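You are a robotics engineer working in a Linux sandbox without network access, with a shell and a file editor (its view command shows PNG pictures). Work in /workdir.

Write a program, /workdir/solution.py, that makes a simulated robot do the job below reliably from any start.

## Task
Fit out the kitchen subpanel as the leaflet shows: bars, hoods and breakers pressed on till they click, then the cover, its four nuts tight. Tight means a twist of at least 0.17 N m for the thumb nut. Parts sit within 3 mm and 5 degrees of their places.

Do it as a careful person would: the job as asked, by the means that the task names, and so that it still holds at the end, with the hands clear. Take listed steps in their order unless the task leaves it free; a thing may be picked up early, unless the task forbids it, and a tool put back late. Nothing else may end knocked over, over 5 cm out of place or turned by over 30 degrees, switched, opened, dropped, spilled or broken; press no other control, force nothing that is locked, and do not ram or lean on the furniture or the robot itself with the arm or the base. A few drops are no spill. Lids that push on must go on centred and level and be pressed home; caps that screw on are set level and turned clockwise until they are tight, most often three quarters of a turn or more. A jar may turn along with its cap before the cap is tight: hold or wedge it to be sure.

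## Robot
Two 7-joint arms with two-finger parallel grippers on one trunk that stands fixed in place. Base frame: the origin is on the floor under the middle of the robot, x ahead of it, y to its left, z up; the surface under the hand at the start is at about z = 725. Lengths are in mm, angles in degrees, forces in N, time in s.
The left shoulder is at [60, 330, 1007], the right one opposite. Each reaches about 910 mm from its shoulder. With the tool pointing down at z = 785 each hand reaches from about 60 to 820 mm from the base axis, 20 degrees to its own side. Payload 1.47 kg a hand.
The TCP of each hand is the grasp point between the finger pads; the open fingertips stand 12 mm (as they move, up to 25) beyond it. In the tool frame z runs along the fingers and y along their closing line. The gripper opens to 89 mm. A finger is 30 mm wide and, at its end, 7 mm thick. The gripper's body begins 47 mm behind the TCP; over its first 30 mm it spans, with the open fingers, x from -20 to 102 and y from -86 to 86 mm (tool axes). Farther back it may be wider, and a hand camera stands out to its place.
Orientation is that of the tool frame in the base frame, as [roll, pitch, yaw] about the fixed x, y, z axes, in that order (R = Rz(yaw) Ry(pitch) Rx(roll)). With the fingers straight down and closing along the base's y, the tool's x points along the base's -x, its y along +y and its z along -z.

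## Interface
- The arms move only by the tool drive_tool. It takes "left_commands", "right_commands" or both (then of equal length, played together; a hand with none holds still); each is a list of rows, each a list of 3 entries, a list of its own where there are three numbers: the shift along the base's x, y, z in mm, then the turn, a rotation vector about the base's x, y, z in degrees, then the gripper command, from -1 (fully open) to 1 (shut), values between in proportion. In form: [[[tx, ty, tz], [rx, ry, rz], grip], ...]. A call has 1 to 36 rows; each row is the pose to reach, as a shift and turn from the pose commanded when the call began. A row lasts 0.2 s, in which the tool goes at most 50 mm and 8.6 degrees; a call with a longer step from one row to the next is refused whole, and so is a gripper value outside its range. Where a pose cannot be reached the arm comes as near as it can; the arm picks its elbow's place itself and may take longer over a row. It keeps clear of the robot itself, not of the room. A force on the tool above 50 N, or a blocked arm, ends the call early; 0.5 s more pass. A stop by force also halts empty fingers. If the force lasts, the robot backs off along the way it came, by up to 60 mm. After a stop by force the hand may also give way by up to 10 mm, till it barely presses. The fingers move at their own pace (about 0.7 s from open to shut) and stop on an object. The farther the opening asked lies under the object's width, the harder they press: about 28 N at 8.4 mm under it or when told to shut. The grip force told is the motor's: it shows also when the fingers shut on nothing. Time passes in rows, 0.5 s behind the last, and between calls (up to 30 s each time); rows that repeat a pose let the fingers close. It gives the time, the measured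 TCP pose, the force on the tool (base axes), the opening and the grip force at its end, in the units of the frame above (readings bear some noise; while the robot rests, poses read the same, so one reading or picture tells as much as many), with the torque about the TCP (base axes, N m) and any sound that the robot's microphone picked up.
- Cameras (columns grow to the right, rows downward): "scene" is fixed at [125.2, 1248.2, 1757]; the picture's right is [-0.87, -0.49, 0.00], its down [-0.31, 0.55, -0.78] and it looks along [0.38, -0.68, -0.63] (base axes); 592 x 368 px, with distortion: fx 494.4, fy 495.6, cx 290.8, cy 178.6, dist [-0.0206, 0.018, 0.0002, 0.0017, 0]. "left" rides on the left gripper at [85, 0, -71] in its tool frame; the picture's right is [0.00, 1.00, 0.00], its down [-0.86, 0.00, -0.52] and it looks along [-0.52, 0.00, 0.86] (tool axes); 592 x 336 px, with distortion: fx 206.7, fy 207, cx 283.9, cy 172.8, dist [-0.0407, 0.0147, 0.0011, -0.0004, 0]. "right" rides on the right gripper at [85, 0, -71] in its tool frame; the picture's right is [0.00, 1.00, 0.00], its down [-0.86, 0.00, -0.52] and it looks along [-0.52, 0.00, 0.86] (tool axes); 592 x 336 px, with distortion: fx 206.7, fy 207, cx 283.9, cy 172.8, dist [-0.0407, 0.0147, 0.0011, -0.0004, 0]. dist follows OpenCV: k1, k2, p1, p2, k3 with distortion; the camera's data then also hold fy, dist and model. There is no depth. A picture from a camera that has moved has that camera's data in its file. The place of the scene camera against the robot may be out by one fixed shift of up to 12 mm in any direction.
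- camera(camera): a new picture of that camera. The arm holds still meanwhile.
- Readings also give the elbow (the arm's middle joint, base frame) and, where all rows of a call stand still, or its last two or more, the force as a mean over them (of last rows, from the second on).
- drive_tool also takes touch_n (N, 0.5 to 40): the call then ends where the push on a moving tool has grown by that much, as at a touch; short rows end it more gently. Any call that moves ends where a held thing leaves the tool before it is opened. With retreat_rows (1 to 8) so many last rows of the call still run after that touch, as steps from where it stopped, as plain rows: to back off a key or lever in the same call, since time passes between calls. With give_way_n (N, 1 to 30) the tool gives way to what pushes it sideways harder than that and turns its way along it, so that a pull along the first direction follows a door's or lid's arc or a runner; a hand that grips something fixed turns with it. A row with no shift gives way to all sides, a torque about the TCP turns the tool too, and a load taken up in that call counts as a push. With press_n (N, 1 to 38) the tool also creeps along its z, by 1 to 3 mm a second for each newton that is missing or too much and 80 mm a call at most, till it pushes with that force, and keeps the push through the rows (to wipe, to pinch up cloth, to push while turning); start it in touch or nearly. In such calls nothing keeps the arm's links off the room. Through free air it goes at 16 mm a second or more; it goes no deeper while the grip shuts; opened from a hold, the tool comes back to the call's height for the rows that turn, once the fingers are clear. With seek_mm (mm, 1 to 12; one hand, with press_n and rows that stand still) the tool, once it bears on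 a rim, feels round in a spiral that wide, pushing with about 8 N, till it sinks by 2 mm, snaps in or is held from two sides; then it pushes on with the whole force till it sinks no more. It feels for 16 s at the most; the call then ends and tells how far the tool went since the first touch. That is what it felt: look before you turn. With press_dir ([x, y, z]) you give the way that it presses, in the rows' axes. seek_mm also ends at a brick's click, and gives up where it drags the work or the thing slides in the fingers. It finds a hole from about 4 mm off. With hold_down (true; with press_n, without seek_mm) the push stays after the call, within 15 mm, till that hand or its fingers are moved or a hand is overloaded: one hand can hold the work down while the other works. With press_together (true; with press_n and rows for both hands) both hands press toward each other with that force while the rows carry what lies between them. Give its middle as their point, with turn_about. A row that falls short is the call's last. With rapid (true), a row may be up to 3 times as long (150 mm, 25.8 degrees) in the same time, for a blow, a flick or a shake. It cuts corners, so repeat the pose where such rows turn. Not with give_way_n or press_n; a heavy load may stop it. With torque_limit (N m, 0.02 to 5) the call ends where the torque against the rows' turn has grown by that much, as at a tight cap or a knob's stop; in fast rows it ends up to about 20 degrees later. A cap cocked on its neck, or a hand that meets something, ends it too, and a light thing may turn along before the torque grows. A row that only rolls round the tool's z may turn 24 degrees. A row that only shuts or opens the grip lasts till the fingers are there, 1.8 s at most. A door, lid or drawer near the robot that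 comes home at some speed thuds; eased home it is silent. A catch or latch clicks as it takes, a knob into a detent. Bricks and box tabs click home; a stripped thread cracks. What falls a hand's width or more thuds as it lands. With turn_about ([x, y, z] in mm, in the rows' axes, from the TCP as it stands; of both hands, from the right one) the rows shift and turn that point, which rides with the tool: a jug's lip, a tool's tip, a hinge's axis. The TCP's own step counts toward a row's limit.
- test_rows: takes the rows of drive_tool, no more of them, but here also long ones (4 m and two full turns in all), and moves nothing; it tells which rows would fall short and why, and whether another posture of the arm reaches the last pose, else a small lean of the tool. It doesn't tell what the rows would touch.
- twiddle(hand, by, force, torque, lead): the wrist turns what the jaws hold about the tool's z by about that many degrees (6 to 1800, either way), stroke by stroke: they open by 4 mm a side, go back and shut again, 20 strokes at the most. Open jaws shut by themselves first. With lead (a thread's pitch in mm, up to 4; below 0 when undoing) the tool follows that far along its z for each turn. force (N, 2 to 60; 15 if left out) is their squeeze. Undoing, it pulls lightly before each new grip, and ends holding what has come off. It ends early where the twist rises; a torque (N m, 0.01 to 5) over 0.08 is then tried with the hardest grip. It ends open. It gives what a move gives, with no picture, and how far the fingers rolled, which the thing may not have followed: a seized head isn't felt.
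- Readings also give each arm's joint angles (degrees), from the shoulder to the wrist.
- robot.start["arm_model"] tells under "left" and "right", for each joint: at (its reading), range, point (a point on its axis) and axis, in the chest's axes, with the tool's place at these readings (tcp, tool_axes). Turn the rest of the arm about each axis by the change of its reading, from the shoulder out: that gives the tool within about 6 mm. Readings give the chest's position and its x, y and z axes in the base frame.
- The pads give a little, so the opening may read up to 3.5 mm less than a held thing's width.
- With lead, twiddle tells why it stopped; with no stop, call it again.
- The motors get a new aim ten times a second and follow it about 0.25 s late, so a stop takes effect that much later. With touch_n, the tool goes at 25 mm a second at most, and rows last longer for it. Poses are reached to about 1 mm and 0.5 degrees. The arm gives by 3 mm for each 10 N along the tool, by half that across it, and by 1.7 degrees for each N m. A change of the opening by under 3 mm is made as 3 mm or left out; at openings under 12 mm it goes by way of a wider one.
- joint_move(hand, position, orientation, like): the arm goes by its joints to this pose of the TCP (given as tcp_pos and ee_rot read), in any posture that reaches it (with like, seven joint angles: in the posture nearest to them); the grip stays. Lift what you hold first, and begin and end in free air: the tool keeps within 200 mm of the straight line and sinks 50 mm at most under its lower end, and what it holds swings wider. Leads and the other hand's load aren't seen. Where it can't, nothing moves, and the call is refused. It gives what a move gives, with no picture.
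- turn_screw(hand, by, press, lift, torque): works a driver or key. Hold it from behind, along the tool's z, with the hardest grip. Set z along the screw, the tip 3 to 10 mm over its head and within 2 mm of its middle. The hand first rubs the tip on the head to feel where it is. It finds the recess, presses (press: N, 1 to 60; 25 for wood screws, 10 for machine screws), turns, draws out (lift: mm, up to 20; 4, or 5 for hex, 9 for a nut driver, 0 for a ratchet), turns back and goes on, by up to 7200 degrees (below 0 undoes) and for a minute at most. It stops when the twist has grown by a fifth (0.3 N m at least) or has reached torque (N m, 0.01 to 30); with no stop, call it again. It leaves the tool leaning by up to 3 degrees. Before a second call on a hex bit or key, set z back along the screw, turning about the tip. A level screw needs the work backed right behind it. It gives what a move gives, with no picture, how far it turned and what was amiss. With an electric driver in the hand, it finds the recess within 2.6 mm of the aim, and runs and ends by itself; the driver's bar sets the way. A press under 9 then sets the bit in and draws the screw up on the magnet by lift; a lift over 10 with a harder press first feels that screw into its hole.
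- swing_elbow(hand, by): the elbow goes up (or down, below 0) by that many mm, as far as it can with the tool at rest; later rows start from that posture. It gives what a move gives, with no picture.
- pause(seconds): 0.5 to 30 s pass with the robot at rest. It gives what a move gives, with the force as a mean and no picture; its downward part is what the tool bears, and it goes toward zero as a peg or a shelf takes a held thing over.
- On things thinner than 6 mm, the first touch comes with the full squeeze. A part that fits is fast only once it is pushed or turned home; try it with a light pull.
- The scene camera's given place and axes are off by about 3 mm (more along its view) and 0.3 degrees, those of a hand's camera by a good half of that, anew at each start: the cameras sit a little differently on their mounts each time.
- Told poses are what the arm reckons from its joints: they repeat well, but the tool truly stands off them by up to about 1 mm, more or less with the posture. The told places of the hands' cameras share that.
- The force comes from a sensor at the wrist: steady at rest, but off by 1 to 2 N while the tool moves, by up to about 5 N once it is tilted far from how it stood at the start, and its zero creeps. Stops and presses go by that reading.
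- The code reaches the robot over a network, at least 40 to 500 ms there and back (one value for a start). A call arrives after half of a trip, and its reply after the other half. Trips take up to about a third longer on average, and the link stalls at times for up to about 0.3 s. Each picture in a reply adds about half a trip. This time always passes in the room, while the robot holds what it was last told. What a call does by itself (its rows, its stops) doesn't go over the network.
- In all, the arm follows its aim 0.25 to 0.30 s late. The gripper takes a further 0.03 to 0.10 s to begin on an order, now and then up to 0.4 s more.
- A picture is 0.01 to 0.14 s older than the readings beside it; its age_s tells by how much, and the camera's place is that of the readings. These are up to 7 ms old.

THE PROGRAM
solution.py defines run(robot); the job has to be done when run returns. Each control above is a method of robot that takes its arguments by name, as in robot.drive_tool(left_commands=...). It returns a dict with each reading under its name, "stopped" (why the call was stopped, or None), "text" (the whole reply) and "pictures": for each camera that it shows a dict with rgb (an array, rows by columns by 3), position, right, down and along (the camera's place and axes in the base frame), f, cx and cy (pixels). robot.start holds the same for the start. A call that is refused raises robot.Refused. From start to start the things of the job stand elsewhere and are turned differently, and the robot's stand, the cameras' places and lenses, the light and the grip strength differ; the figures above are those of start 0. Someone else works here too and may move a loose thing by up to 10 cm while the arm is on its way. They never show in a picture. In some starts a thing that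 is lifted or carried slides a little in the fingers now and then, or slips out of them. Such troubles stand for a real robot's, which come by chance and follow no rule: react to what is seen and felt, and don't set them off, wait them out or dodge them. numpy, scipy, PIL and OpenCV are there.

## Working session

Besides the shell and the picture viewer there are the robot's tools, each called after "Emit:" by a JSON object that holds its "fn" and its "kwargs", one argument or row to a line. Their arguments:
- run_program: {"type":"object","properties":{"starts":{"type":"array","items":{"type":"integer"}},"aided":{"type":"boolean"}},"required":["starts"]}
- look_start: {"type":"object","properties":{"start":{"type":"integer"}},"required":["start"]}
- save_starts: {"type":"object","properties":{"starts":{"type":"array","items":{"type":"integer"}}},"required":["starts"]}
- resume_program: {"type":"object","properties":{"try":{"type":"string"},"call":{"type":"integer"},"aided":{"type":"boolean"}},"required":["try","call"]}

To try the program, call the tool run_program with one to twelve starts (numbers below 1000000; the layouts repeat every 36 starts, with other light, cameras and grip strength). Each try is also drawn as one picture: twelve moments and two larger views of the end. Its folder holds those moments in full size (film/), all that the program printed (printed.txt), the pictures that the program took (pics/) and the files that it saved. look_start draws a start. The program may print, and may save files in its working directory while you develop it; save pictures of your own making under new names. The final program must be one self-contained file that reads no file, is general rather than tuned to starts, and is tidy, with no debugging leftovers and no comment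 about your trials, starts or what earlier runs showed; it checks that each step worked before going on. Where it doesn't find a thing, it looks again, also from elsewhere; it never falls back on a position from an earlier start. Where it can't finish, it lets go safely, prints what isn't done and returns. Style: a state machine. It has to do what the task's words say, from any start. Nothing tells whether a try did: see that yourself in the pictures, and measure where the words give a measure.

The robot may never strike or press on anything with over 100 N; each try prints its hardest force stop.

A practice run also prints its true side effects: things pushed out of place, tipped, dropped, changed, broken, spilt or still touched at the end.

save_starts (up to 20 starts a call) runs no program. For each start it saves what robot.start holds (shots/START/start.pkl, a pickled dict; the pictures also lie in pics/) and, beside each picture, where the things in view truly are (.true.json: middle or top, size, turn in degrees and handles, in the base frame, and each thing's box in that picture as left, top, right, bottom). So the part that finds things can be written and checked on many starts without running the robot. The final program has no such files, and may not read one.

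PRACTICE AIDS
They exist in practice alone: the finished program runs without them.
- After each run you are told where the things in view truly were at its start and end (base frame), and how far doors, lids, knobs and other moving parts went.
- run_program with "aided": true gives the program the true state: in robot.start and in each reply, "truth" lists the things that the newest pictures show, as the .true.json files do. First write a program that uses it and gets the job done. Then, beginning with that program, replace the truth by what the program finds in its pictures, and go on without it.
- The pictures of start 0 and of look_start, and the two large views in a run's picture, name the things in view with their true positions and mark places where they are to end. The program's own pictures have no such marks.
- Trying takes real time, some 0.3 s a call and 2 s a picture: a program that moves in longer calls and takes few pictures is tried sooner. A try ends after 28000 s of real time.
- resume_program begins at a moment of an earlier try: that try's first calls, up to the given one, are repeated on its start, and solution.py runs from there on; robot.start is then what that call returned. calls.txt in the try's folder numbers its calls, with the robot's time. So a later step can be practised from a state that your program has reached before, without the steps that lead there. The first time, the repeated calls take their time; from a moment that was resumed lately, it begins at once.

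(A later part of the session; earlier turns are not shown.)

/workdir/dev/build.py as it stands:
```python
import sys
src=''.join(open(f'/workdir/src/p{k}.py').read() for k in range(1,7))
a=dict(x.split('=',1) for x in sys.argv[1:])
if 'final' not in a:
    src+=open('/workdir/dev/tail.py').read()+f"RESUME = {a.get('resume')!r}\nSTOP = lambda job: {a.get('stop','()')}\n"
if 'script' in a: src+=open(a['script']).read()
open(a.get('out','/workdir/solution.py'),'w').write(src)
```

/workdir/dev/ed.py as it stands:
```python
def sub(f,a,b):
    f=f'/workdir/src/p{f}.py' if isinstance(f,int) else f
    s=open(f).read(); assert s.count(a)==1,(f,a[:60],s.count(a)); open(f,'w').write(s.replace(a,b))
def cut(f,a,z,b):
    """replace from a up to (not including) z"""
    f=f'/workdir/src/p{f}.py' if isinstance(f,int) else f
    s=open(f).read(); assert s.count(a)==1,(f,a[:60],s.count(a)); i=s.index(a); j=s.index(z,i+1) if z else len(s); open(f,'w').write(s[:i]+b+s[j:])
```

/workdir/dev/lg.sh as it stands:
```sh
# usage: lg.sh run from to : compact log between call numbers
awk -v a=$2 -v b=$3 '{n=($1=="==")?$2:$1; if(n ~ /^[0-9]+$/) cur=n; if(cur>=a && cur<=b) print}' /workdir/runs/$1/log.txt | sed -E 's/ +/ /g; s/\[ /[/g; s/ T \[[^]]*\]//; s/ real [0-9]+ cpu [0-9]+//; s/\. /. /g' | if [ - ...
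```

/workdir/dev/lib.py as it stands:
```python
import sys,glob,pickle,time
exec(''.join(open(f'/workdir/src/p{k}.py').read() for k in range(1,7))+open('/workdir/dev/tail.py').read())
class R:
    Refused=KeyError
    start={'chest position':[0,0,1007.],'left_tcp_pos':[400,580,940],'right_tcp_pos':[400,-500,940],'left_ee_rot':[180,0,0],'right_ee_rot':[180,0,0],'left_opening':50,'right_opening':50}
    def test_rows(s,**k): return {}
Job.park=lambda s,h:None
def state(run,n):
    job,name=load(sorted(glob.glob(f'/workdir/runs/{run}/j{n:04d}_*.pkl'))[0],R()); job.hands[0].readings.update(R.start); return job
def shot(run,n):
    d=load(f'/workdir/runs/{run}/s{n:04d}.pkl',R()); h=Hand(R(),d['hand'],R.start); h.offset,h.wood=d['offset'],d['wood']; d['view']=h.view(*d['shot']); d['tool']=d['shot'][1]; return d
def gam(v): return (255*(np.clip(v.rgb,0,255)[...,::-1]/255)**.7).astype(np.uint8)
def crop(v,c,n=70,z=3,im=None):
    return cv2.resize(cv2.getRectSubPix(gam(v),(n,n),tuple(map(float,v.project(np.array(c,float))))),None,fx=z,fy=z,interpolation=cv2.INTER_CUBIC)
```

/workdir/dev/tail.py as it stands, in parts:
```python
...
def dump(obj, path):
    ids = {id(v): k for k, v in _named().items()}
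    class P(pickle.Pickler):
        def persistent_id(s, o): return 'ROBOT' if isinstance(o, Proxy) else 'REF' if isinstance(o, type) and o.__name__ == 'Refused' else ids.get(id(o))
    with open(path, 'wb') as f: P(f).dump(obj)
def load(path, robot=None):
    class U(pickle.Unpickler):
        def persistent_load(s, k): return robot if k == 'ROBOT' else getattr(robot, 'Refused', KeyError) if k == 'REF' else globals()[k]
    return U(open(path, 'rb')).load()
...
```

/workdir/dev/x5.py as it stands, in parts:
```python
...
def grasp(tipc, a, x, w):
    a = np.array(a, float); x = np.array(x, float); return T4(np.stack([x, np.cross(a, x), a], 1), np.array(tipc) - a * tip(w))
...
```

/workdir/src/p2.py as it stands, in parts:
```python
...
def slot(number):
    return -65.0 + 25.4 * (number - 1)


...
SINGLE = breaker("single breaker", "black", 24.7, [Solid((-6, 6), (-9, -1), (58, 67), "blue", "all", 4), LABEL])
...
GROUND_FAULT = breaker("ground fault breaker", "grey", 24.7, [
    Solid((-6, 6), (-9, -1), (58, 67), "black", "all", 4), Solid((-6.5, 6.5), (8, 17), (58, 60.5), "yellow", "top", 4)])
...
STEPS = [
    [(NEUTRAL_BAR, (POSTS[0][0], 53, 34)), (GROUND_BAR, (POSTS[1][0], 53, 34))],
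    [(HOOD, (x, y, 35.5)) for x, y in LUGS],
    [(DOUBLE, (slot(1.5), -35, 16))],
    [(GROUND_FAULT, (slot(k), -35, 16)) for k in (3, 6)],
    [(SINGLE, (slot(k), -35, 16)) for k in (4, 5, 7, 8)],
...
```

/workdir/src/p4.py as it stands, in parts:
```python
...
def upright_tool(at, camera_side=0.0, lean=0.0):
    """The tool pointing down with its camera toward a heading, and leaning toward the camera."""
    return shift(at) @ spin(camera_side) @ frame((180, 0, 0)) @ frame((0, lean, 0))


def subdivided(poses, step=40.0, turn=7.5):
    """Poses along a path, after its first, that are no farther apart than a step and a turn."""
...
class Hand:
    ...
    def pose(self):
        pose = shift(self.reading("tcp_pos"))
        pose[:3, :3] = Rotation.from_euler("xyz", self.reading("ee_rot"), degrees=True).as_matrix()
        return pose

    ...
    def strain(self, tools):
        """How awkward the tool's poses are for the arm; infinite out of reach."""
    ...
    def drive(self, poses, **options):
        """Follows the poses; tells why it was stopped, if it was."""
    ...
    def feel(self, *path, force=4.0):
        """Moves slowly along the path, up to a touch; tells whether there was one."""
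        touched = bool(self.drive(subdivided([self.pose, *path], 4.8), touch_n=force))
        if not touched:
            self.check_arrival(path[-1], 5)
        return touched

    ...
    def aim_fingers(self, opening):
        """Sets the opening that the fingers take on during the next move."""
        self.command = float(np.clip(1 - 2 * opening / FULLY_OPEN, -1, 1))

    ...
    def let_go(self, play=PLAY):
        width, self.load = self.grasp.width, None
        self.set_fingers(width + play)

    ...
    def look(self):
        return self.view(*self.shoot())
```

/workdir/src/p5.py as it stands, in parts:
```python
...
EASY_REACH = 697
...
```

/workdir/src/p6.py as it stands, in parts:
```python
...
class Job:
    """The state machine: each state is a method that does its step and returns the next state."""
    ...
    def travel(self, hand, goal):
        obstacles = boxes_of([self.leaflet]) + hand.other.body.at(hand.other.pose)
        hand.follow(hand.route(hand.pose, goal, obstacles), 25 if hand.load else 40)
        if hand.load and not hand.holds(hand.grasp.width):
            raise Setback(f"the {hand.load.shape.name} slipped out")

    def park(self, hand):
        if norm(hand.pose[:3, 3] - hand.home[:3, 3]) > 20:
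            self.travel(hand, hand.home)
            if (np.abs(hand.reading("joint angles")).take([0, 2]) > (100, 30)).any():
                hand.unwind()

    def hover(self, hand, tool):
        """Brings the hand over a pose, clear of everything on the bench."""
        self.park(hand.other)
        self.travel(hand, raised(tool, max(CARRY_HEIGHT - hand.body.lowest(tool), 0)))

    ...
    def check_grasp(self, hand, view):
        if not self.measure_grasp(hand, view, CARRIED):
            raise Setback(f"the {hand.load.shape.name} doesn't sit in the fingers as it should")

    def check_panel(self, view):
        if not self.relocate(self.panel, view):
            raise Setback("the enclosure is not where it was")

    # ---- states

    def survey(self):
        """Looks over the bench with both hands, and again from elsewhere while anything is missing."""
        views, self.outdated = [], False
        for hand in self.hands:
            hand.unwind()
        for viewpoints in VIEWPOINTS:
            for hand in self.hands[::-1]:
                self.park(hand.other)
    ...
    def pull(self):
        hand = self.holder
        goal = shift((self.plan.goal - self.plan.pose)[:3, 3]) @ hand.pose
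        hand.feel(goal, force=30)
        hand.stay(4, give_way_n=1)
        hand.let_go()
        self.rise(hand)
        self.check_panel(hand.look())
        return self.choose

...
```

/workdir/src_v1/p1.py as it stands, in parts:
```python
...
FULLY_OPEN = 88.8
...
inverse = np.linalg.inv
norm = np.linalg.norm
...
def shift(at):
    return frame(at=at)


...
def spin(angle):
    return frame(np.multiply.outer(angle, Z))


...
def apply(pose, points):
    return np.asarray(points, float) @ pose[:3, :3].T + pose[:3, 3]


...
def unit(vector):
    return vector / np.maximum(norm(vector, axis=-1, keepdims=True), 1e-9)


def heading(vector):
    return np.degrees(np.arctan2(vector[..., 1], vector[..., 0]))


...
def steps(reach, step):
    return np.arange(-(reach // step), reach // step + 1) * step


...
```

```bash
cd /workdir && bash dev/lg.sh 018_start20 212 231 "" 190; for r in 0 13 16; do echo; grep -B4 'left the tool' runs/018_start$r/log.txt | grep -v -E '^   align|^!!|^--' | sed -E 's/ F .* o / o /; s/ q \[[^]]*\]//; s/ +/ /g; s/ real.*//' | cut -c1-100; done; grep -B2 'Setback in pull' runs/018_start13/log.txt | sed -E 's/ +/ /g' | cut -c1-200
```

```text
212 t440 r drive14 [609.6 -41.4 836. ] F [-0.9 0.1 -0.2] o 88.4 
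 align a0213_ground met 0.86 moved [-0.7 -0.4 0.2] [0. -0. -0.1] err [0.1 -0.2 0.6] yaw -156.59 (46.0, 90)
214 t444 r drive17 {T4.0} [610.1 -41.4 758.2] F [-0.7 0.1 0. ] o 88.8 
215 t446 r drive1 [609.9 -41.5 758.1] F [-1.4 0. 0.5] o 76.0 
 align a0216_ground met 0.73 moved [-0.6 0.2 -0.4] [0. 0.3 0. ] err [-0.5 0.5 0.2] yaw 153.67 (172.0, 90)
== 216 hand_over
217 t450 r drive16 [508.1 88.6 871.6] F [2. 0.5 -1.7] o 76.0 
 align a0218_ground met 0.80 moved [1.1 0.7 0.8] [0. 0.8 0.1] err [-0. 0.4 0.6] yaw -120.20 (-120.0, 38)
219 t454 l drive12 [572.2 196.5 1004.3] F [0.2 -0.1 -0.2] o 56.4 
220 t456 l drive4 [550.7 161.5 947.9] F [0.4 -0.1 0. ] o 56.4 
 align a0221_ground met 0.84 moved [1. -0.8 -1.2] [0.2 -1.2 -0.1] err [0.7 1. -0.9] yaw -119.94 (-120.0, 38)
222 t459 l drive13 {T4.0} [533.1 131. 900.7] F [0.5 -0.3 0. ] o 56.4 
223 t461 l drive1 [532.4 131.3 900.6] F [-0.9 0.5 0.5] o 44.0 
224 t462 r drive1 [507.9 89. 872. ] F [1.9 0.5 -0.1] o 87.6 
 align a0225_ground met 0.46 moved [-1.5 0.8 -0. ] [0.1 -0.1 -0. ] err [-0.9 -0. -0.4] yaw -119.79 (-120.0, 38)
226 t464 r drive6 [474.3 31.3 959.3] F [1.8 0.6 0.1] o 87.6 
== 226 insert
227 t468 r drive15 [400.2 -500.2 940.4] F [-0.4 -0.2 0.1] o 87.6 
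228 t472 r joint0 [400.2 -499.7 939.9] F [-0.4 -0.3 0.1] o 87.6 
229 t474 l drive8 [645.1 237.3 892.9] F [-0.2 -0.2 0.2] o 14.4 STOP: the held thing left the tool; the commanded pose is now the measured one
!! Setback in insert: STOP: the held thing left the tool; the commanded pose is now the measured one
== 229 recover
230 t476 l drive1 [645. 237.4 893. ] F [-0.3 0. 0.1] o 56.0 
== 230 survey
231 t479 l joint0 [399.7 579.7 940.4] F [0.2 0.5 0.1] o 56.0 

275 t498 l drive5 {'press_n': 22, 'give_way_n': 1} [639.6 153.3 810.5] o 52.9 
276 t500 l drive5 {'press_n': 30, 'give_way_n': 1} [637.8 153.6 805.8] o 63.3 heard: snap
277 t502 l drive2 {'press_n': 23.299999999999997, 'give_way_n': 1} [640. 153.6 810.1] o 48.7 
278 t503 l drive2 {'press_n': 14.299999999999997, 'give_way_n': 1} [639.9 153.5 809.2] o 52.1 
279 t504 l drive2 {'press_n': 5.299999999999997, 'give_way_n': 1} [638.5 154. 809.6] o 54.3 stopped 
350 t638 l drive19 {'touch_n': 4.0} [515.2 205. 752.6] o 36.4 
351 t639 l drive1 [515.4 204.9 752.8] o 24.4 
== 352 put_down
353 t641 l drive9 [503.5 183.8 848.9] o 0.0 stopped in row 7 (left hand): the held thing left the to

501 t1136 r drive17 {'touch_n': 4.0} [449.9 168.4 754.5] o 35.7 
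502 t1137 r drive1 [450. 168.2 754.5] o 23.1 
== 503 insert
504 t1139 r drive19 [450.2 168.4 844.8] o 0.0 stopped in row 4 (right hand): the held thing left the

110 t200 l drive20 {'touch_n': 4.0} [446.1 -51.3 753. ] o 35.7 
111 t201 l drive1 [446.1 -51.3 753. ] o 22.9 
== 112 insert
113 t204 l drive23 [492.5 54. 849.5] o 0.0 heard: thud | stopped in row 10 (left hand): the held thi
441 t782 l drive6 {'touch_n': 4.0} [643.6 185.6 810.3] o 54.4 stopped in row 6 (left hand): the forc
442 t784 l drive5 {'press_n': 12, 'give_way_n': 1} [643.7 185.8 810.9] o 49.6 
443 t786 l drive5 {'press_n': 22, 'give_way_n': 1} [644.1 185.6 809.2] o 52.1 heard: snap
444 t787 l drive2 {'press_n': 12.0, 'give_way_n': 1} [643.6 185.6 809.5] o 51.2 
445 t788 l drive4 {'press_n': 1.5, 'give_way_n': 1} [642.1 185.5 809.5] o 54.0 stopped in row 3 (lef
515 t925 r drive18 {'touch_n': 4.0} [518.9 222.9 755.6] o 35.7 
516 t926 r drive1 [518.9 222.9 755.8] o 24.4 
== 517 put_down
518 t929 r drive12 [452.5 270.8 852.3] o 0.0 stopped in row 10 (right hand): the held thing left the
== 31 pull real 79 cpu 14
32 t66 l drive12 {'touch_n': 30} [562.6 163.2 796.1] F [ 1.9 -6.9 0.1] T [-0.46, -0.02, -0.77] o 3.1 q [-9, 28, 29, 113, -19, 42, -60] 
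!! Setback in pull: the left hand fell short
--
== 396 pull real 955 cpu 51
397 t800 l drive16 {'touch_n': 30} [508.6 127.7 796.7] F [8.3 7.5 2.9] T [0.31, -0.23, 0.58] o 3.1 q [-4, 21, 29, 123, -17, 39, -53] 
!! Setback in pull: the left hand fell short
--
== 430 pull real 1015 cpu 56
431 t854 r drive7 {'touch_n': 30} [496.6 108.8 797.1] F [ 4.3 11. 0.2] T [0.26, -0.09, 0.76] o 3.1 q [25, 42, 24, 89, -20, 51, -34] 
!! Setback in pull: the right hand fell short
```

```bash
cd /workdir && PYTHONPATH=dev python3 - <<'EOF'
from ed import *
sub(6,'''        hand.feel(goal, force=30)
''','''        hand.drive(subdivided([hand.pose, goal], 4.8), touch_n=30)
''')
sub(6,'''    # ---- states
''','''    def look_into_panel(self):
        """Views of the enclosure from six places above it."""
        views = []
        eyes = apply(self.panel.pose, [(-100, -45, 0), (0, -45, 0), (100, -45, 0), (100, 45, 0), (0, 45, 0), (-100, 45, 0)])
        hand = min(self.hands, key=lambda hand: norm(eyes - hand.shoulder, axis=1).max())
        self.park(hand.other)
        hand.aim_fingers(FULLY_OPEN)
        for eye in eyes:
            outward = (eye - hand.shoulder) * (X + Y)
            at = hand.shoulder * (X + Y) + unit(outward) * min(norm(outward) - 50, EASY_REACH - 15) + 885 * Z
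            self.travel(hand, upright_tool(at, heading(outward), 8))
            views.append(hand.look())
        return views

    # ---- states
''')
EOF
cat > dev/y3.py <<'EOF'

def experiment(job, state):
    import io, contextlib
    rng = np.random.default_rng(int(abs(job.hands[0].pose[0, 3] * 10)))
    G, S = (GROUND_FAULT, (slot(6), -35, 16)), (SINGLE, (slot(5), -35, 16))
    H = STEPS[1][0]
    fits, drops = SETS[int(rng.integers(len(SETS)))](locals())
    job.steps = [[x] for x in fits + drops]
    xs = list(rng.permutation([-105, 0, 105])); record = []
    def insert():
        if len(job.steps) > len(drops): return Job.insert(job)
        hand = job.holder; part = hand.load
        at = apply(job.panel.pose, (xs.pop() + rng.uniform(-25, 25), rng.uniform(-75, 75), 0))
        tool = job.panel.pose @ job.plan.goal @ hand.grasp.pose
        tool = shift(at - apply(job.panel.pose, job.plan.seat)) @ tool @ spin(rng.uniform(-25, 25))
        while np.isinf(hand.strain(tool)): tool = shift(unit(hand.shoulder - at) * (X + Y) * 10) @ tool
        job.hover(hand, tool); hand.let_go(20); job.loose.remove(part); job.steps.pop(0)
        job.look_into_panel(); record.append(part.shape)
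        dump(dict(job=job, strays=record), f'stray{hand.robot.n:04d}.pkl'); print('stray', hand.robot.n, part.shape.name)
        return job.choose
    job.__dict__['insert'] = insert
    _dump = dump
    def d(obj, path):
        f = job.__dict__.pop('insert'); _dump(obj, path); job.__dict__['insert'] = f
    globals()['dump'] = d
    return state
SETS = [lambda v: ([], [STEPS[0][0], STEPS[0][1], v['H']]), lambda v: (STEPS[2] + STEPS[3][:1], [v['S'], v['G'], v['S']]), lambda v: (STEPS[0][:1], [STEPS[2][0], v['H'], v['S']])]
EOF
python3 dev/build.py script=dev/y3.py
```

```text
(no output)
```

Emit:
{"fn": "run_program", "kwargs": {
  "starts": [1,4,6,8,9,11,21,22],
  "aided": true
}}

```text
start 1: the program ran to its end; ended at 578 s after 296 calls; force stops 0; side effects: sub nut1 on the floor; sub breaker2 is still touched; picture: runs/019_start1/film.png
truly, at the start (base frame, mm): subpanel enclosure middle [667.0, 324.0, 764.0], turned -93.0 degrees; panel cover middle [640.0, 658.0, 739.0], turned -8.0 degrees; neutral bar middle [505.0, -7.0, 734.0], turned -96.0 degrees; ground bar middle [458.0, 472.0, 734.0], turned 76.0 degrees; lug hood middle [459.0, 122.0, 734.0], turned -66.0 degrees; lug hood middle [576.0, 85.0, 734.0], turned 153.0 degrees; double breaker middle [825.0, -126.0, 750.0], turned -64.0 degrees; ground fault breaker middle [592.0, -17.0, 737.0], turned 136.0 degrees; single breaker middle [458.0, 255.0, 737.0], turned -69.0 degrees; single breaker middle [473.0, -113.0, 737.0], turned -4.0 degrees; ground fault breaker middle [760.0, 92.0, 737.0], turned -111.0 degrees; single breaker middle [773.0, -9.0, 737.0], turned 175.0 degrees; single breaker middle [590.0, -186.0, 737.0], turned -97.0 degrees; thumb nut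 middle [426.0, 334.0, 733.0], turned -132.0 degrees; thumb nut middle [472.0, 386.0, 733.0], turned -11.0 degrees; thumb nut middle [441.0, 52.0, 733.0], turned -177.0 degrees
truly, at the end (base frame, mm): subpanel enclosure middle [667.0, 324.0, 764.0], turned -93.0 degrees; panel cover middle [640.0, 658.0, 739.0], turned -8.0 degrees; neutral bar middle [505.0, -7.0, 734.0], turned -96.0 degrees; ground bar middle [458.0, 472.0, 734.0], turned 76.0 degrees; lug hood middle [459.0, 122.0, 734.0], turned -66.0 degrees; lug hood middle [576.0, 85.0, 734.0], turned 153.0 degrees; double breaker middle [635.0, 378.0, 775.0], turned -93.0 degrees; ground fault breaker middle [633.0, 340.0, 775.0], turned -93.0 degrees; single breaker middle [519.0, -221.0, 870.0], turned -60.0 degrees; single breaker middle [473.0, -113.0, 737.0], turned -4.0 degrees; ground fault breaker middle [411.0, 376.0, 746.0], turned -65.0 degrees; single breaker middle [773.0, -9.0, 737.0], turned 175.0 degrees; single breaker middle [725.0, 445.0, 759.0], turned -93.0 degrees; thumb nut middle [425.0, 336.0, 734.0], turned -131.0 degrees; thumb nut middle [-32.0, 342.0, 12.0], turned 125.0 degrees; thumb nut middle [441.0, 52.0, 733.0], turned -177.0 degrees
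46 Setback in hand_over: stopped in row 5 (right hand): the held thing left the tool; the commanded pose is now the measured one
77 Setback in pick: the double breaker is not where it was
199 stray 199 single breaker
219 Setback in insert: stopped in row 13 (left hand): the held thing left the tool; the commanded pose is now the measured one
278 stray 278 ground fault breaker
Traceback (most recent call last):
  File "solution.py", line 1765, in run
    with contextlib.redirect_stdout(out): nxt = job.step(state)
                                                ~~~~~~~~^^^^^^^
  File "solution.py", line 1299, in step
    return state()
  File "solution.py", line 1787, in insert
    at = apply(job.panel.pose, (xs.pop() + rng.uniform(-25, 25), rng.uniform(-75, 75), 0))
                                ~~~~~~^^
IndexError: pop from empty list

left: 1 t 577.6 real 668

start 4: the program ran to its end; ended at 233 s after 136 calls; force stops 0; side effects: none; picture: runs/019_start4/film.png
truly, at the start (base frame, mm): subpanel enclosure middle [697.0, 105.0, 764.0], turned -87.0 degrees; panel cover middle [629.0, 505.0, 739.0], turned 41.0 degrees; neutral bar middle [506.0, 26.0, 736.0], turned -109.0 degrees; ground bar middle [531.0, 265.0, 734.0], turned -151.0 degrees; lug hood middle [425.0, 108.0, 734.0], turned 150.0 degrees; lug hood middle [511.0, -84.0, 734.0], turned -19.0 degrees; double breaker middle [790.0, -386.0, 750.0], turned 135.0 degrees; ground fault breaker middle [452.0, -284.0, 737.0], turned 103.0 degrees; single breaker middle [591.0, -116.0, 737.0], turned -56.0 degrees; single breaker middle [592.0, -247.0, 737.0], turned 167.0 degrees; ground fault breaker middle [750.0, -142.0, 737.0], turned 63.0 degrees; single breaker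 middle [571.0, -173.0, 737.0], turned 132.0 degrees; single breaker middle [874.0, -268.0, 737.0], turned 109.0 degrees; thumb nut middle [424.0, 289.0, 733.0], turned -112.0 degrees; thumb nut middle [419.0, 195.0, 733.0], turned -68.0 degrees; thumb nut middle [453.0, -88.0, 733.0], turned 131.0 degrees
truly, at the end (base frame, mm): subpanel enclosure middle [657.0, 140.0, 764.0], turned -90.0 degrees; panel cover middle [629.0, 505.0, 739.0], turned 41.0 degrees; neutral bar middle [619.0, 231.0, 752.0], turned -96.0 degrees; ground bar middle [737.0, 134.0, 740.0], turned -87.0 degrees; lug hood middle [644.0, 40.0, 759.0], turned -90.0 degrees; lug hood middle [511.0, -84.0, 734.0], turned -19.0 degrees; double breaker middle [790.0, -386.0, 750.0], turned 135.0 degrees; ground fault breaker middle [452.0, -284.0, 737.0], turned 103.0 degrees; single breaker middle [591.0, -116.0, 737.0], turned -56.0 degrees; single breaker middle [592.0, -247.0, 737.0], turned 167.0 degrees; ground fault breaker middle [750.0, -142.0, 737.0], turned 63.0 degrees; single breaker middle [571.0, -173.0, 737.0], turned 132.0 degrees; single breaker middle [874.0, -268.0, 737.0], turned 109.0 degrees; thumb nut middle [424.0, 289.0, 733.0], turned -112.0 degrees; thumb nut middle [419.0, 195.0, 733.0], turned -68.0 degrees; thumb nut middle [453.0, -88.0, 733.0], turned 131.0 degrees
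57 stray 57 neutral bar
114 stray 114 ground bar
135 stray 135 hood
136 The subpanel is fitted out.
left: 0 t 233.1 real 323

start 6: the program ran to its end; ended at 233 s after 146 calls; force stops 0; side effects: none; picture: runs/019_start6/film.png
truly, at the start (base frame, mm): subpanel enclosure middle [687.0, 165.0, 764.0], turned -84.0 degrees; panel cover middle [627.0, 550.0, 739.0], turned -126.0 degrees; neutral bar middle [530.0, 12.0, 734.0], turned 102.0 degrees; ground bar middle [444.0, 234.0, 734.0], turned 157.0 degrees; lug hood middle [479.0, 325.0, 734.0], turned -86.0 degrees; lug hood middle [548.0, -104.0, 734.0], turned 24.0 degrees; double breaker middle [448.0, -202.0, 750.0], turned 30.0 degrees; ground fault breaker middle [682.0, -67.0, 737.0], turned -159.0 degrees; single breaker middle [545.0, -311.0, 737.0], turned -105.0 degrees; single breaker middle [678.0, -282.0, 737.0], turned 65.0 degrees; ground fault breaker middle [852.0, -216.0, 737.0], turned -61.0 degrees; single breaker middle [805.0, -70.0, 737.0], turned 14.0 degrees; single breaker middle [547.0, -192.0, 737.0], turned -153.0 degrees; thumb nut middle [531.0, 297.0, 733.0], turned 18.0 degrees; thumb nut middle [511.0, 134.0, 733.0], turned 79.0 degrees; thumb nut middle [455.0, -51.0, 733.0], turned 97.0 degrees
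truly, at the end (base frame, mm): subpanel enclosure middle [686.0, 165.0, 764.0], turned -84.0 degrees; panel cover middle [627.0, 550.0, 739.0], turned -126.0 degrees; neutral bar middle [734.0, 225.0, 770.0], turned -84.0 degrees; ground bar middle [444.0, 234.0, 734.0], turned 157.0 degrees; lug hood middle [764.0, 179.0, 740.0], turned 83.0 degrees; lug hood middle [548.0, -104.0, 734.0], turned 24.0 degrees; double breaker middle [659.0, 54.0, 785.0], turned -107.0 degrees; ground fault breaker middle [682.0, -67.0, 737.0], turned -159.0 degrees; single breaker middle [632.0, 187.0, 765.0], turned 6.0 degrees; single breaker middle [678.0, -282.0, 737.0], turned 65.0 degrees; ground fault breaker middle [852.0, -216.0, 737.0], turned -61.0 degrees; single breaker middle [805.0, -70.0, 737.0], turned 14.0 degrees; single breaker middle [547.0, -192.0, 737.0], turned -153.0 degrees; thumb nut middle [511.0, 134.0, 733.0], turned 79.0 degrees; thumb nut middle [455.0, -51.0, 733.0], turned 97.0 degrees; thumb nut middle [524.0, 246.0, 733.0], turned -93.0 degrees
91 stray 91 double breaker
112 stray 112 hood
145 stray 145 single breaker
146 The subpanel is fitted out.
left: 0 t 232.4 real 328

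start 8: the program ran to its end; ended at 239 s after 148 calls; force stops 0; side effects: none; picture: runs/019_start8/film.png
truly, at the start (base frame, mm): subpanel enclosure middle [681.0, 192.0, 764.0], turned -89.0 degrees; panel cover middle [662.0, 613.0, 739.0], turned 180.0 degrees; neutral bar middle [506.0, 52.0, 734.0], turned 93.0 degrees; ground bar middle [455.0, 295.0, 734.0], turned 23.0 degrees; lug hood middle [514.0, 355.0, 734.0], turned -91.0 degrees; lug hood middle [434.0, 498.0, 734.0], turned 27.0 degrees; double breaker middle [636.0, -295.0, 750.0], turned -143.0 degrees; ground fault breaker middle [623.0, -54.0, 737.0], turned 156.0 degrees; single breaker middle [505.0, 199.0, 737.0], turned 40.0 degrees; single breaker middle [785.0, -80.0, 737.0], turned 121.0 degrees; ground fault breaker middle [690.0, -182.0, 737.0], turned -18.0 degrees; single breaker middle [481.0, -182.0, 737.0], turned -2.0 degrees; single breaker middle [460.0, -56.0, 737.0], turned 114.0 degrees; thumb nut middle [507.0, 412.0, 733.0], turned 81.0 degrees; thumb nut middle [531.0, 279.0, 733.0], turned 65.0 degrees; thumb nut middle [429.0, 26.0, 733.0], turned -137.0 degrees
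truly, at the end (base frame, mm): subpanel enclosure middle [681.0, 192.0, 764.0], turned -89.0 degrees; panel cover middle [662.0, 613.0, 739.0], turned 180.0 degrees; neutral bar middle [733.0, 248.0, 770.0], turned -89.0 degrees; ground bar middle [455.0, 295.0, 734.0], turned 23.0 degrees; lug hood middle [514.0, 355.0, 734.0], turned -91.0 degrees; lug hood middle [711.0, 133.0, 738.0], turned 98.0 degrees; double breaker middle [705.0, 316.0, 797.0], turned -109.0 degrees; ground fault breaker middle [623.0, -54.0, 737.0], turned 156.0 degrees; single breaker middle [505.0, 199.0, 737.0], turned 40.0 degrees; single breaker middle [785.0, -80.0, 737.0], turned 121.0 degrees; ground fault breaker middle [690.0, -182.0, 737.0], turned -18.0 degrees; single breaker middle [624.0, 116.0, 772.0], turned 36.0 degrees; single breaker middle [460.0, -56.0, 737.0], turned 114.0 degrees; thumb nut middle [507.0, 412.0, 733.0], turned 81.0 degrees; thumb nut middle [531.0, 279.0, 733.0], turned 65.0 degrees; thumb nut middle [429.0, 26.0, 733.0], turned -137.0 degrees
92 stray 92 double breaker
113 stray 113 hood
147 stray 147 single breaker
148 The subpanel is fitted out.
left: 0 t 238.6 real 334

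start 9: the program ran to its end; ended at 325 s after 180 calls; force stops 0; side effects: none; picture: runs/019_start9/film.png
truly, at the start (base frame, mm): subpanel enclosure middle [717.0, 114.0, 764.0], turned -87.0 degrees; panel cover middle [643.0, 484.0, 739.0], turned -46.0 degrees; neutral bar middle [564.0, 9.0, 734.0], turned -105.0 degrees; ground bar middle [566.0, 238.0, 736.0], turned -80.0 degrees; lug hood middle [557.0, -131.0, 734.0], turned -17.0 degrees; lug hood middle [499.0, 87.0, 734.0], turned -176.0 degrees; double breaker middle [850.0, -259.0, 750.0], turned 63.0 degrees; ground fault breaker middle [668.0, -287.0, 737.0], turned -134.0 degrees; single breaker middle [488.0, -110.0, 737.0], turned -153.0 degrees; single breaker middle [528.0, -225.0, 737.0], turned -84.0 degrees; ground fault breaker middle [803.0, -118.0, 737.0], turned 66.0 degrees; single breaker middle [697.0, -126.0, 737.0], turned -153.0 degrees; single breaker middle [555.0, -349.0, 737.0], turned -41.0 degrees; thumb nut middle [479.0, 225.0, 733.0], turned -116.0 degrees; thumb nut middle [506.0, 174.0, 733.0], turned -156.0 degrees; thumb nut middle [490.0, -2.0, 733.0], turned -35.0 degrees
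truly, at the end (base frame, mm): subpanel enclosure middle [693.0, 116.0, 764.0], turned -88.0 degrees; panel cover middle [643.0, 484.0, 739.0], turned -46.0 degrees; neutral bar middle [743.0, 174.0, 770.0], turned -88.0 degrees; ground bar middle [501.0, 347.0, 736.0], turned -90.0 degrees; lug hood middle [557.0, -131.0, 734.0], turned -17.0 degrees; lug hood middle [653.0, 260.0, 740.0], turned 179.0 degrees; double breaker middle [692.0, -12.0, 785.0], turned -88.0 degrees; ground fault breaker middle [668.0, -287.0, 737.0], turned -134.0 degrees; single breaker middle [488.0, -110.0, 737.0], turned -153.0 degrees; single breaker middle [683.0, 89.0, 767.0], turned 20.0 degrees; ground fault breaker middle [803.0, -118.0, 737.0], turned 66.0 degrees; single breaker middle [697.0, -126.0, 737.0], turned -153.0 degrees; single breaker middle [555.0, -349.0, 737.0], turned -41.0 degrees; thumb nut middle [479.0, 225.0, 733.0], turned -116.0 degrees; thumb nut middle [506.0, 174.0, 733.0], turned -156.0 degrees; thumb nut middle [490.0, -2.0, 733.0], turned -35.0 degrees
124 stray 124 double breaker
146 stray 146 hood
179 stray 179 single breaker
180 The subpanel is fitted out.
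left: 0 t 324.8 real 437

start 11: the program ran to its end; ended at 154 s after 89 calls; force stops 0; side effects: none; picture: runs/019_start11/film.png
truly, at the start (base frame, mm): subpanel enclosure middle [655.0, 260.0, 764.0], turned -90.0 degrees; panel cover middle [638.0, 627.0, 739.0], turned 167.0 degrees; neutral bar middle [489.0, 168.0, 736.0], turned -88.0 degrees; ground bar middle [497.0, 346.0, 736.0], turned -98.0 degrees; lug hood middle [503.0, 274.0, 734.0], turned -173.0 degrees; lug hood middle [757.0, 36.0, 734.0], turned 72.0 degrees; double breaker middle [658.0, -123.0, 750.0], turned -152.0 degrees; ground fault breaker middle [541.0, 20.0, 737.0], turned 99.0 degrees; single breaker middle [827.0, -42.0, 737.0], turned -53.0 degrees; single breaker middle [657.0, -6.0, 737.0], turned 83.0 degrees; ground fault breaker middle [764.0, -149.0, 737.0], turned 54.0 degrees; single breaker middle [547.0, -144.0, 737.0], turned -161.0 degrees; single breaker middle [425.0, 90.0, 737.0], turned -152.0 degrees; thumb nut middle [491.0, 420.0, 733.0], turned -113.0 degrees; thumb nut middle [427.0, 345.0, 733.0], turned -144.0 degrees; thumb nut middle [433.0, 199.0, 733.0], turned 96.0 degrees
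truly, at the end (base frame, mm): subpanel enclosure middle [655.0, 260.0, 764.0], turned -90.0 degrees; panel cover middle [638.0, 627.0, 739.0], turned 167.0 degrees; neutral bar middle [620.0, 153.0, 752.0], turned -67.0 degrees; ground bar middle [600.0, 249.0, 752.0], turned 80.0 degrees; lug hood middle [623.0, 400.0, 749.0], turned -167.0 degrees; lug hood middle [757.0, 36.0, 734.0], turned 72.0 degrees; double breaker middle [658.0, -123.0, 750.0], turned -152.0 degrees; ground fault breaker middle [541.0, 20.0, 737.0], turned 99.0 degrees; single breaker middle [827.0, -42.0, 737.0], turned -53.0 degrees; single breaker middle [657.0, -6.0, 737.0], turned 83.0 degrees; ground fault breaker middle [764.0, -149.0, 737.0], turned 54.0 degrees; single breaker middle [547.0, -144.0, 737.0], turned -161.0 degrees; single breaker middle [425.0, 90.0, 737.0], turned -152.0 degrees; thumb nut middle [491.0, 420.0, 733.0], turned -113.0 degrees; thumb nut middle [427.0, 345.0, 733.0], turned -144.0 degrees; thumb nut middle [433.0, 199.0, 733.0], turned 96.0 degrees
46 stray 46 neutral bar
67 stray 67 ground bar
88 stray 88 hood
89 The subpanel is fitted out.
left: 0 t 154.3 real 186

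start 21: the program ran to its end; ended at 350 s after 216 calls; force stops 0; side effects: none; picture: runs/019_start21/film.png
truly, at the start (base frame, mm): subpanel enclosure middle [674.0, 111.0, 764.0], turned -94.0 degrees; panel cover middle [583.0, 526.0, 739.0], turned -98.0 degrees; neutral bar middle [472.0, 99.0, 734.0], turned 116.0 degrees; ground bar middle [645.0, 322.0, 734.0], turned -2.0 degrees; lug hood middle [474.0, -106.0, 734.0], turned 124.0 degrees; lug hood middle [436.0, -17.0, 734.0], turned 139.0 degrees; double breaker middle [780.0, -338.0, 750.0], turned 46.0 degrees; ground fault breaker middle [506.0, -296.0, 737.0], turned -135.0 degrees; single breaker middle [606.0, -408.0, 737.0], turned -31.0 degrees; single breaker middle [596.0, -169.0, 737.0], turned -115.0 degrees; ground fault breaker middle [492.0, -405.0, 737.0], turned -28.0 degrees; single breaker middle [609.0, -281.0, 737.0], turned 49.0 degrees; single breaker middle [730.0, -153.0, 737.0], turned -161.0 degrees; thumb nut middle [481.0, 309.0, 733.0], turned 136.0 degrees; thumb nut middle [424.0, 238.0, 733.0], turned 66.0 degrees; thumb nut middle [475.0, -182.0, 733.0], turned -137.0 degrees
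truly, at the end (base frame, mm): subpanel enclosure middle [674.0, 111.0, 764.0], turned -94.0 degrees; panel cover middle [583.0, 526.0, 739.0], turned -98.0 degrees; neutral bar middle [731.0, 163.0, 770.0], turned 86.0 degrees; ground bar middle [645.0, 322.0, 734.0], turned -2.0 degrees; lug hood middle [474.0, -106.0, 734.0], turned 124.0 degrees; lug hood middle [588.0, 85.0, 761.0], turned 176.0 degrees; double breaker middle [652.0, 250.0, 805.0], turned -94.0 degrees; ground fault breaker middle [506.0, -296.0, 737.0], turned -135.0 degrees; single breaker middle [606.0, -408.0, 737.0], turned -31.0 degrees; single breaker middle [676.0, -30.0, 780.0], turned -94.0 degrees; ground fault breaker middle [492.0, -405.0, 737.0], turned -28.0 degrees; single breaker middle [609.0, -281.0, 737.0], turned 49.0 degrees; single breaker middle [730.0, -153.0, 737.0], turned -161.0 degrees; thumb nut middle [481.0, 309.0, 733.0], turned 136.0 degrees; thumb nut middle [424.0, 238.0, 733.0], turned 66.0 degrees; thumb nut middle [475.0, -182.0, 733.0], turned -137.0 degrees
33 Setback in pick: the fingers missed the neutral bar
125 stray 125 double breaker
147 stray 147 hood
156 Setback in hand_over: stopped in row 6 (right hand): the held thing left the tool; the commanded pose is now the measured one
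215 stray 215 single breaker
216 The subpanel is fitted out.
left: 0 t 349.6 real 456

start 22: the program ran to its end; ended at 305 s after 145 calls; force stops 0; side effects: sub hood0 is still touched; picture: runs/019_start22/film.png
truly, at the start (base frame, mm): subpanel enclosure middle [683.0, 268.0, 764.0], turned -83.0 degrees; panel cover middle [641.0, 649.0, 739.0], turned 15.0 degrees; neutral bar middle [460.0, 172.0, 736.0], turned -84.0 degrees; ground bar middle [499.0, 330.0, 734.0], turned -89.0 degrees; lug hood middle [523.0, 212.0, 734.0], turned 166.0 degrees; lug hood middle [461.0, 475.0, 734.0], turned -105.0 degrees; double breaker middle [635.0, 28.0, 750.0], turned -127.0 degrees; ground fault breaker middle [577.0, -110.0, 737.0], turned -166.0 degrees; single breaker middle [783.0, -151.0, 737.0], turned 159.0 degrees; single breaker middle [465.0, -110.0, 737.0], turned -172.0 degrees; ground fault breaker middle [446.0, 21.0, 737.0], turned -161.0 degrees; single breaker middle [766.0, -9.0, 737.0], turned 157.0 degrees; single breaker middle [595.0, -244.0, 737.0], turned 154.0 degrees; thumb nut middle [526.0, 463.0, 733.0], turned 28.0 degrees; thumb nut middle [413.0, 384.0, 733.0], turned 80.0 degrees; thumb nut middle [513.0, 122.0, 733.0], turned 36.0 degrees
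truly, at the end (base frame, mm): subpanel enclosure middle [683.0, 268.0, 764.0], turned -83.0 degrees; panel cover middle [641.0, 649.0, 739.0], turned 15.0 degrees; neutral bar middle [709.0, 267.0, 738.0], turned -84.0 degrees; ground bar middle [721.0, 169.0, 738.0], turned 104.0 degrees; lug hood middle [523.0, 211.0, 735.0], turned 166.0 degrees; lug hood middle [461.0, 475.0, 734.0], turned -105.0 degrees; double breaker middle [635.0, 28.0, 750.0], turned -127.0 degrees; single breaker middle [783.0, -151.0, 737.0], turned 159.0 degrees; single breaker middle [465.0, -110.0, 737.0], turned -172.0 degrees; ground fault breaker middle [446.0, 21.0, 737.0], turned -161.0 degrees; single breaker middle [766.0, -9.0, 737.0], turned 157.0 degrees; thumb nut middle [526.0, 463.0, 733.0], turned 28.0 degrees; thumb nut middle [413.0, 384.0, 733.0], turned 80.0 degrees; thumb nut middle [513.0, 122.0, 733.0], turned 36.0 degrees; thumb nut middle [670.0, -97.0, 733.0], turned -93.0 degrees; leaflet middle [957.0, 174.0, 858.0], turned -90.0 degrees
33 Setback in insert: stopped in row 5 (left hand): the held thing left the tool; the commanded pose is now the measured one
93 stray 93 neutral bar
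138 stray 138 ground bar
Traceback (most recent call last):
  File "solution.py", line 1765, in run
    with contextlib.redirect_stdout(out): nxt = job.step(state)
                                                ~~~~~~~~^^^^^^^
  File "solution.py", line 1299, in step
    return state()
  File "solution.py", line 1787, in insert
    at = apply(job.panel.pose, (xs.pop() + rng.uniform(-25, 25), rng.uniform(-75, 75), 0))
                                ~~~~~~^^
IndexError: pop from empty list

left: 1 t None real 372
```

```bash
cd /workdir; bash dev/lg.sh 019_start1 218 219 "" 150; bash dev/lg.sh 019_start1 262 266 "" 150; bash dev/lg.sh 019_start22 33 33 "" 150; ls runs/019_*/stray*.pkl | sed 's/runs\/019_//' | tr '\n' ' '; cat > dev/strays.py <<'EOF'
exec(open('/workdir/dev/lib.py').read())
def case(run,n):
    d=load(f'/workdir/runs/{run}/stray{n:04d}.pkl',R()); job=d['job']
    fs=[int(f[-8:-4]) for f in sorted(glob.glob(f'/workdir/runs/{run}/s0*.pkl'))]; D=[shot(run,k) for k in [k for k in fs if k<=n][-6:]]
    T={(t['name'],tuple(t['centre'])):t for x in D for t in x['truth']}
    inside=[t for t in T.values() if (np.abs(apply(inverse(job.panel.pose),t['centre'])[:2])<(170,115)).all() and t['name']!='subpanel enclosure']
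    return job,d['strays'],[x['view'] for x in D],inside
CASES=[(f.split('/')[-2],int(f[-8:-4])) for f in sorted(glob.glob('/workdir/runs/019_*/stray*.pkl'))]
EOF
cat > /tmp/t.py <<'EOF'
exec(open('/workdir/dev/strays.py').read())
ims=[]
for run,n in (('019_start4',135),('019_start6',145),('019_start8',147),('019_start21',215)):
    job,S,V,T=case(run,n); ims.append(np.hstack([gam(V[1]),gam(V[4])]))
cv2.imwrite('/workdir/v/a.png',np.vstack(ims))
EOF
python3 /tmp/t.py
```

```text
218 t428 r drive14 [400.2 -499.6 939.6] F [-0.3 0.8 1.1] o 88.4 
219 t431 l drive20 [662. 65.9 901.7] F [0. 0.5 0.1] o 4.8 heard: thud | STOP: the held thing left the tool; the commanded pose is now the measured one
!! Setback in insert: STOP: the held thing left the tool; the commanded pose is now the measured one
== 219 recover
263 t515 r drive6 [563.2 -296.5 951.5] F [0.6 0.6 1.7] o 87.6 
== 263 insert
264 t518 r drive11 [399.3 -500.6 940.2] F [-0.6 0.5 1. ] o 87.6 
265 t524 l drive25 [609.3 340.3 893. ] F [0.1 0.2 -1.5] o 44.0 
266 t525 l drive1 [609.3 340.2 893. ] F [0.1 0.1 -0.1] o 64.4 
33 t74 l drive19 [459.6 171.4 852.5] F [0.2 -0.2 0.1] o 0.0 STOP: the held thing left the tool; the commanded pose is now the measured one
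!! Setback in insert: STOP: the held thing left the tool; the commanded pose is now the measured one
== 33 recover
start1/stray0199.pkl start1/stray0278.pkl start11/stray0046.pkl start11/stray0067.pkl start11/stray0088.pkl start21/stray0125.pkl start21/stray0147.pkl start21/stray0215.pkl start22/stray0093.pkl start22/stray0138.pkl start4/stray0057.pkl start4/stray0114.pkl start4/stray0135.pkl start6/stray0091.pkl start6/stray0112.pkl start6/stray0145.pkl start8/stray0092.pkl start8/stray0113.pkl start8/stray0147.pkl start9/stray0124.pkl start9/stray0146.pkl start9/stray0179.pkl 
```

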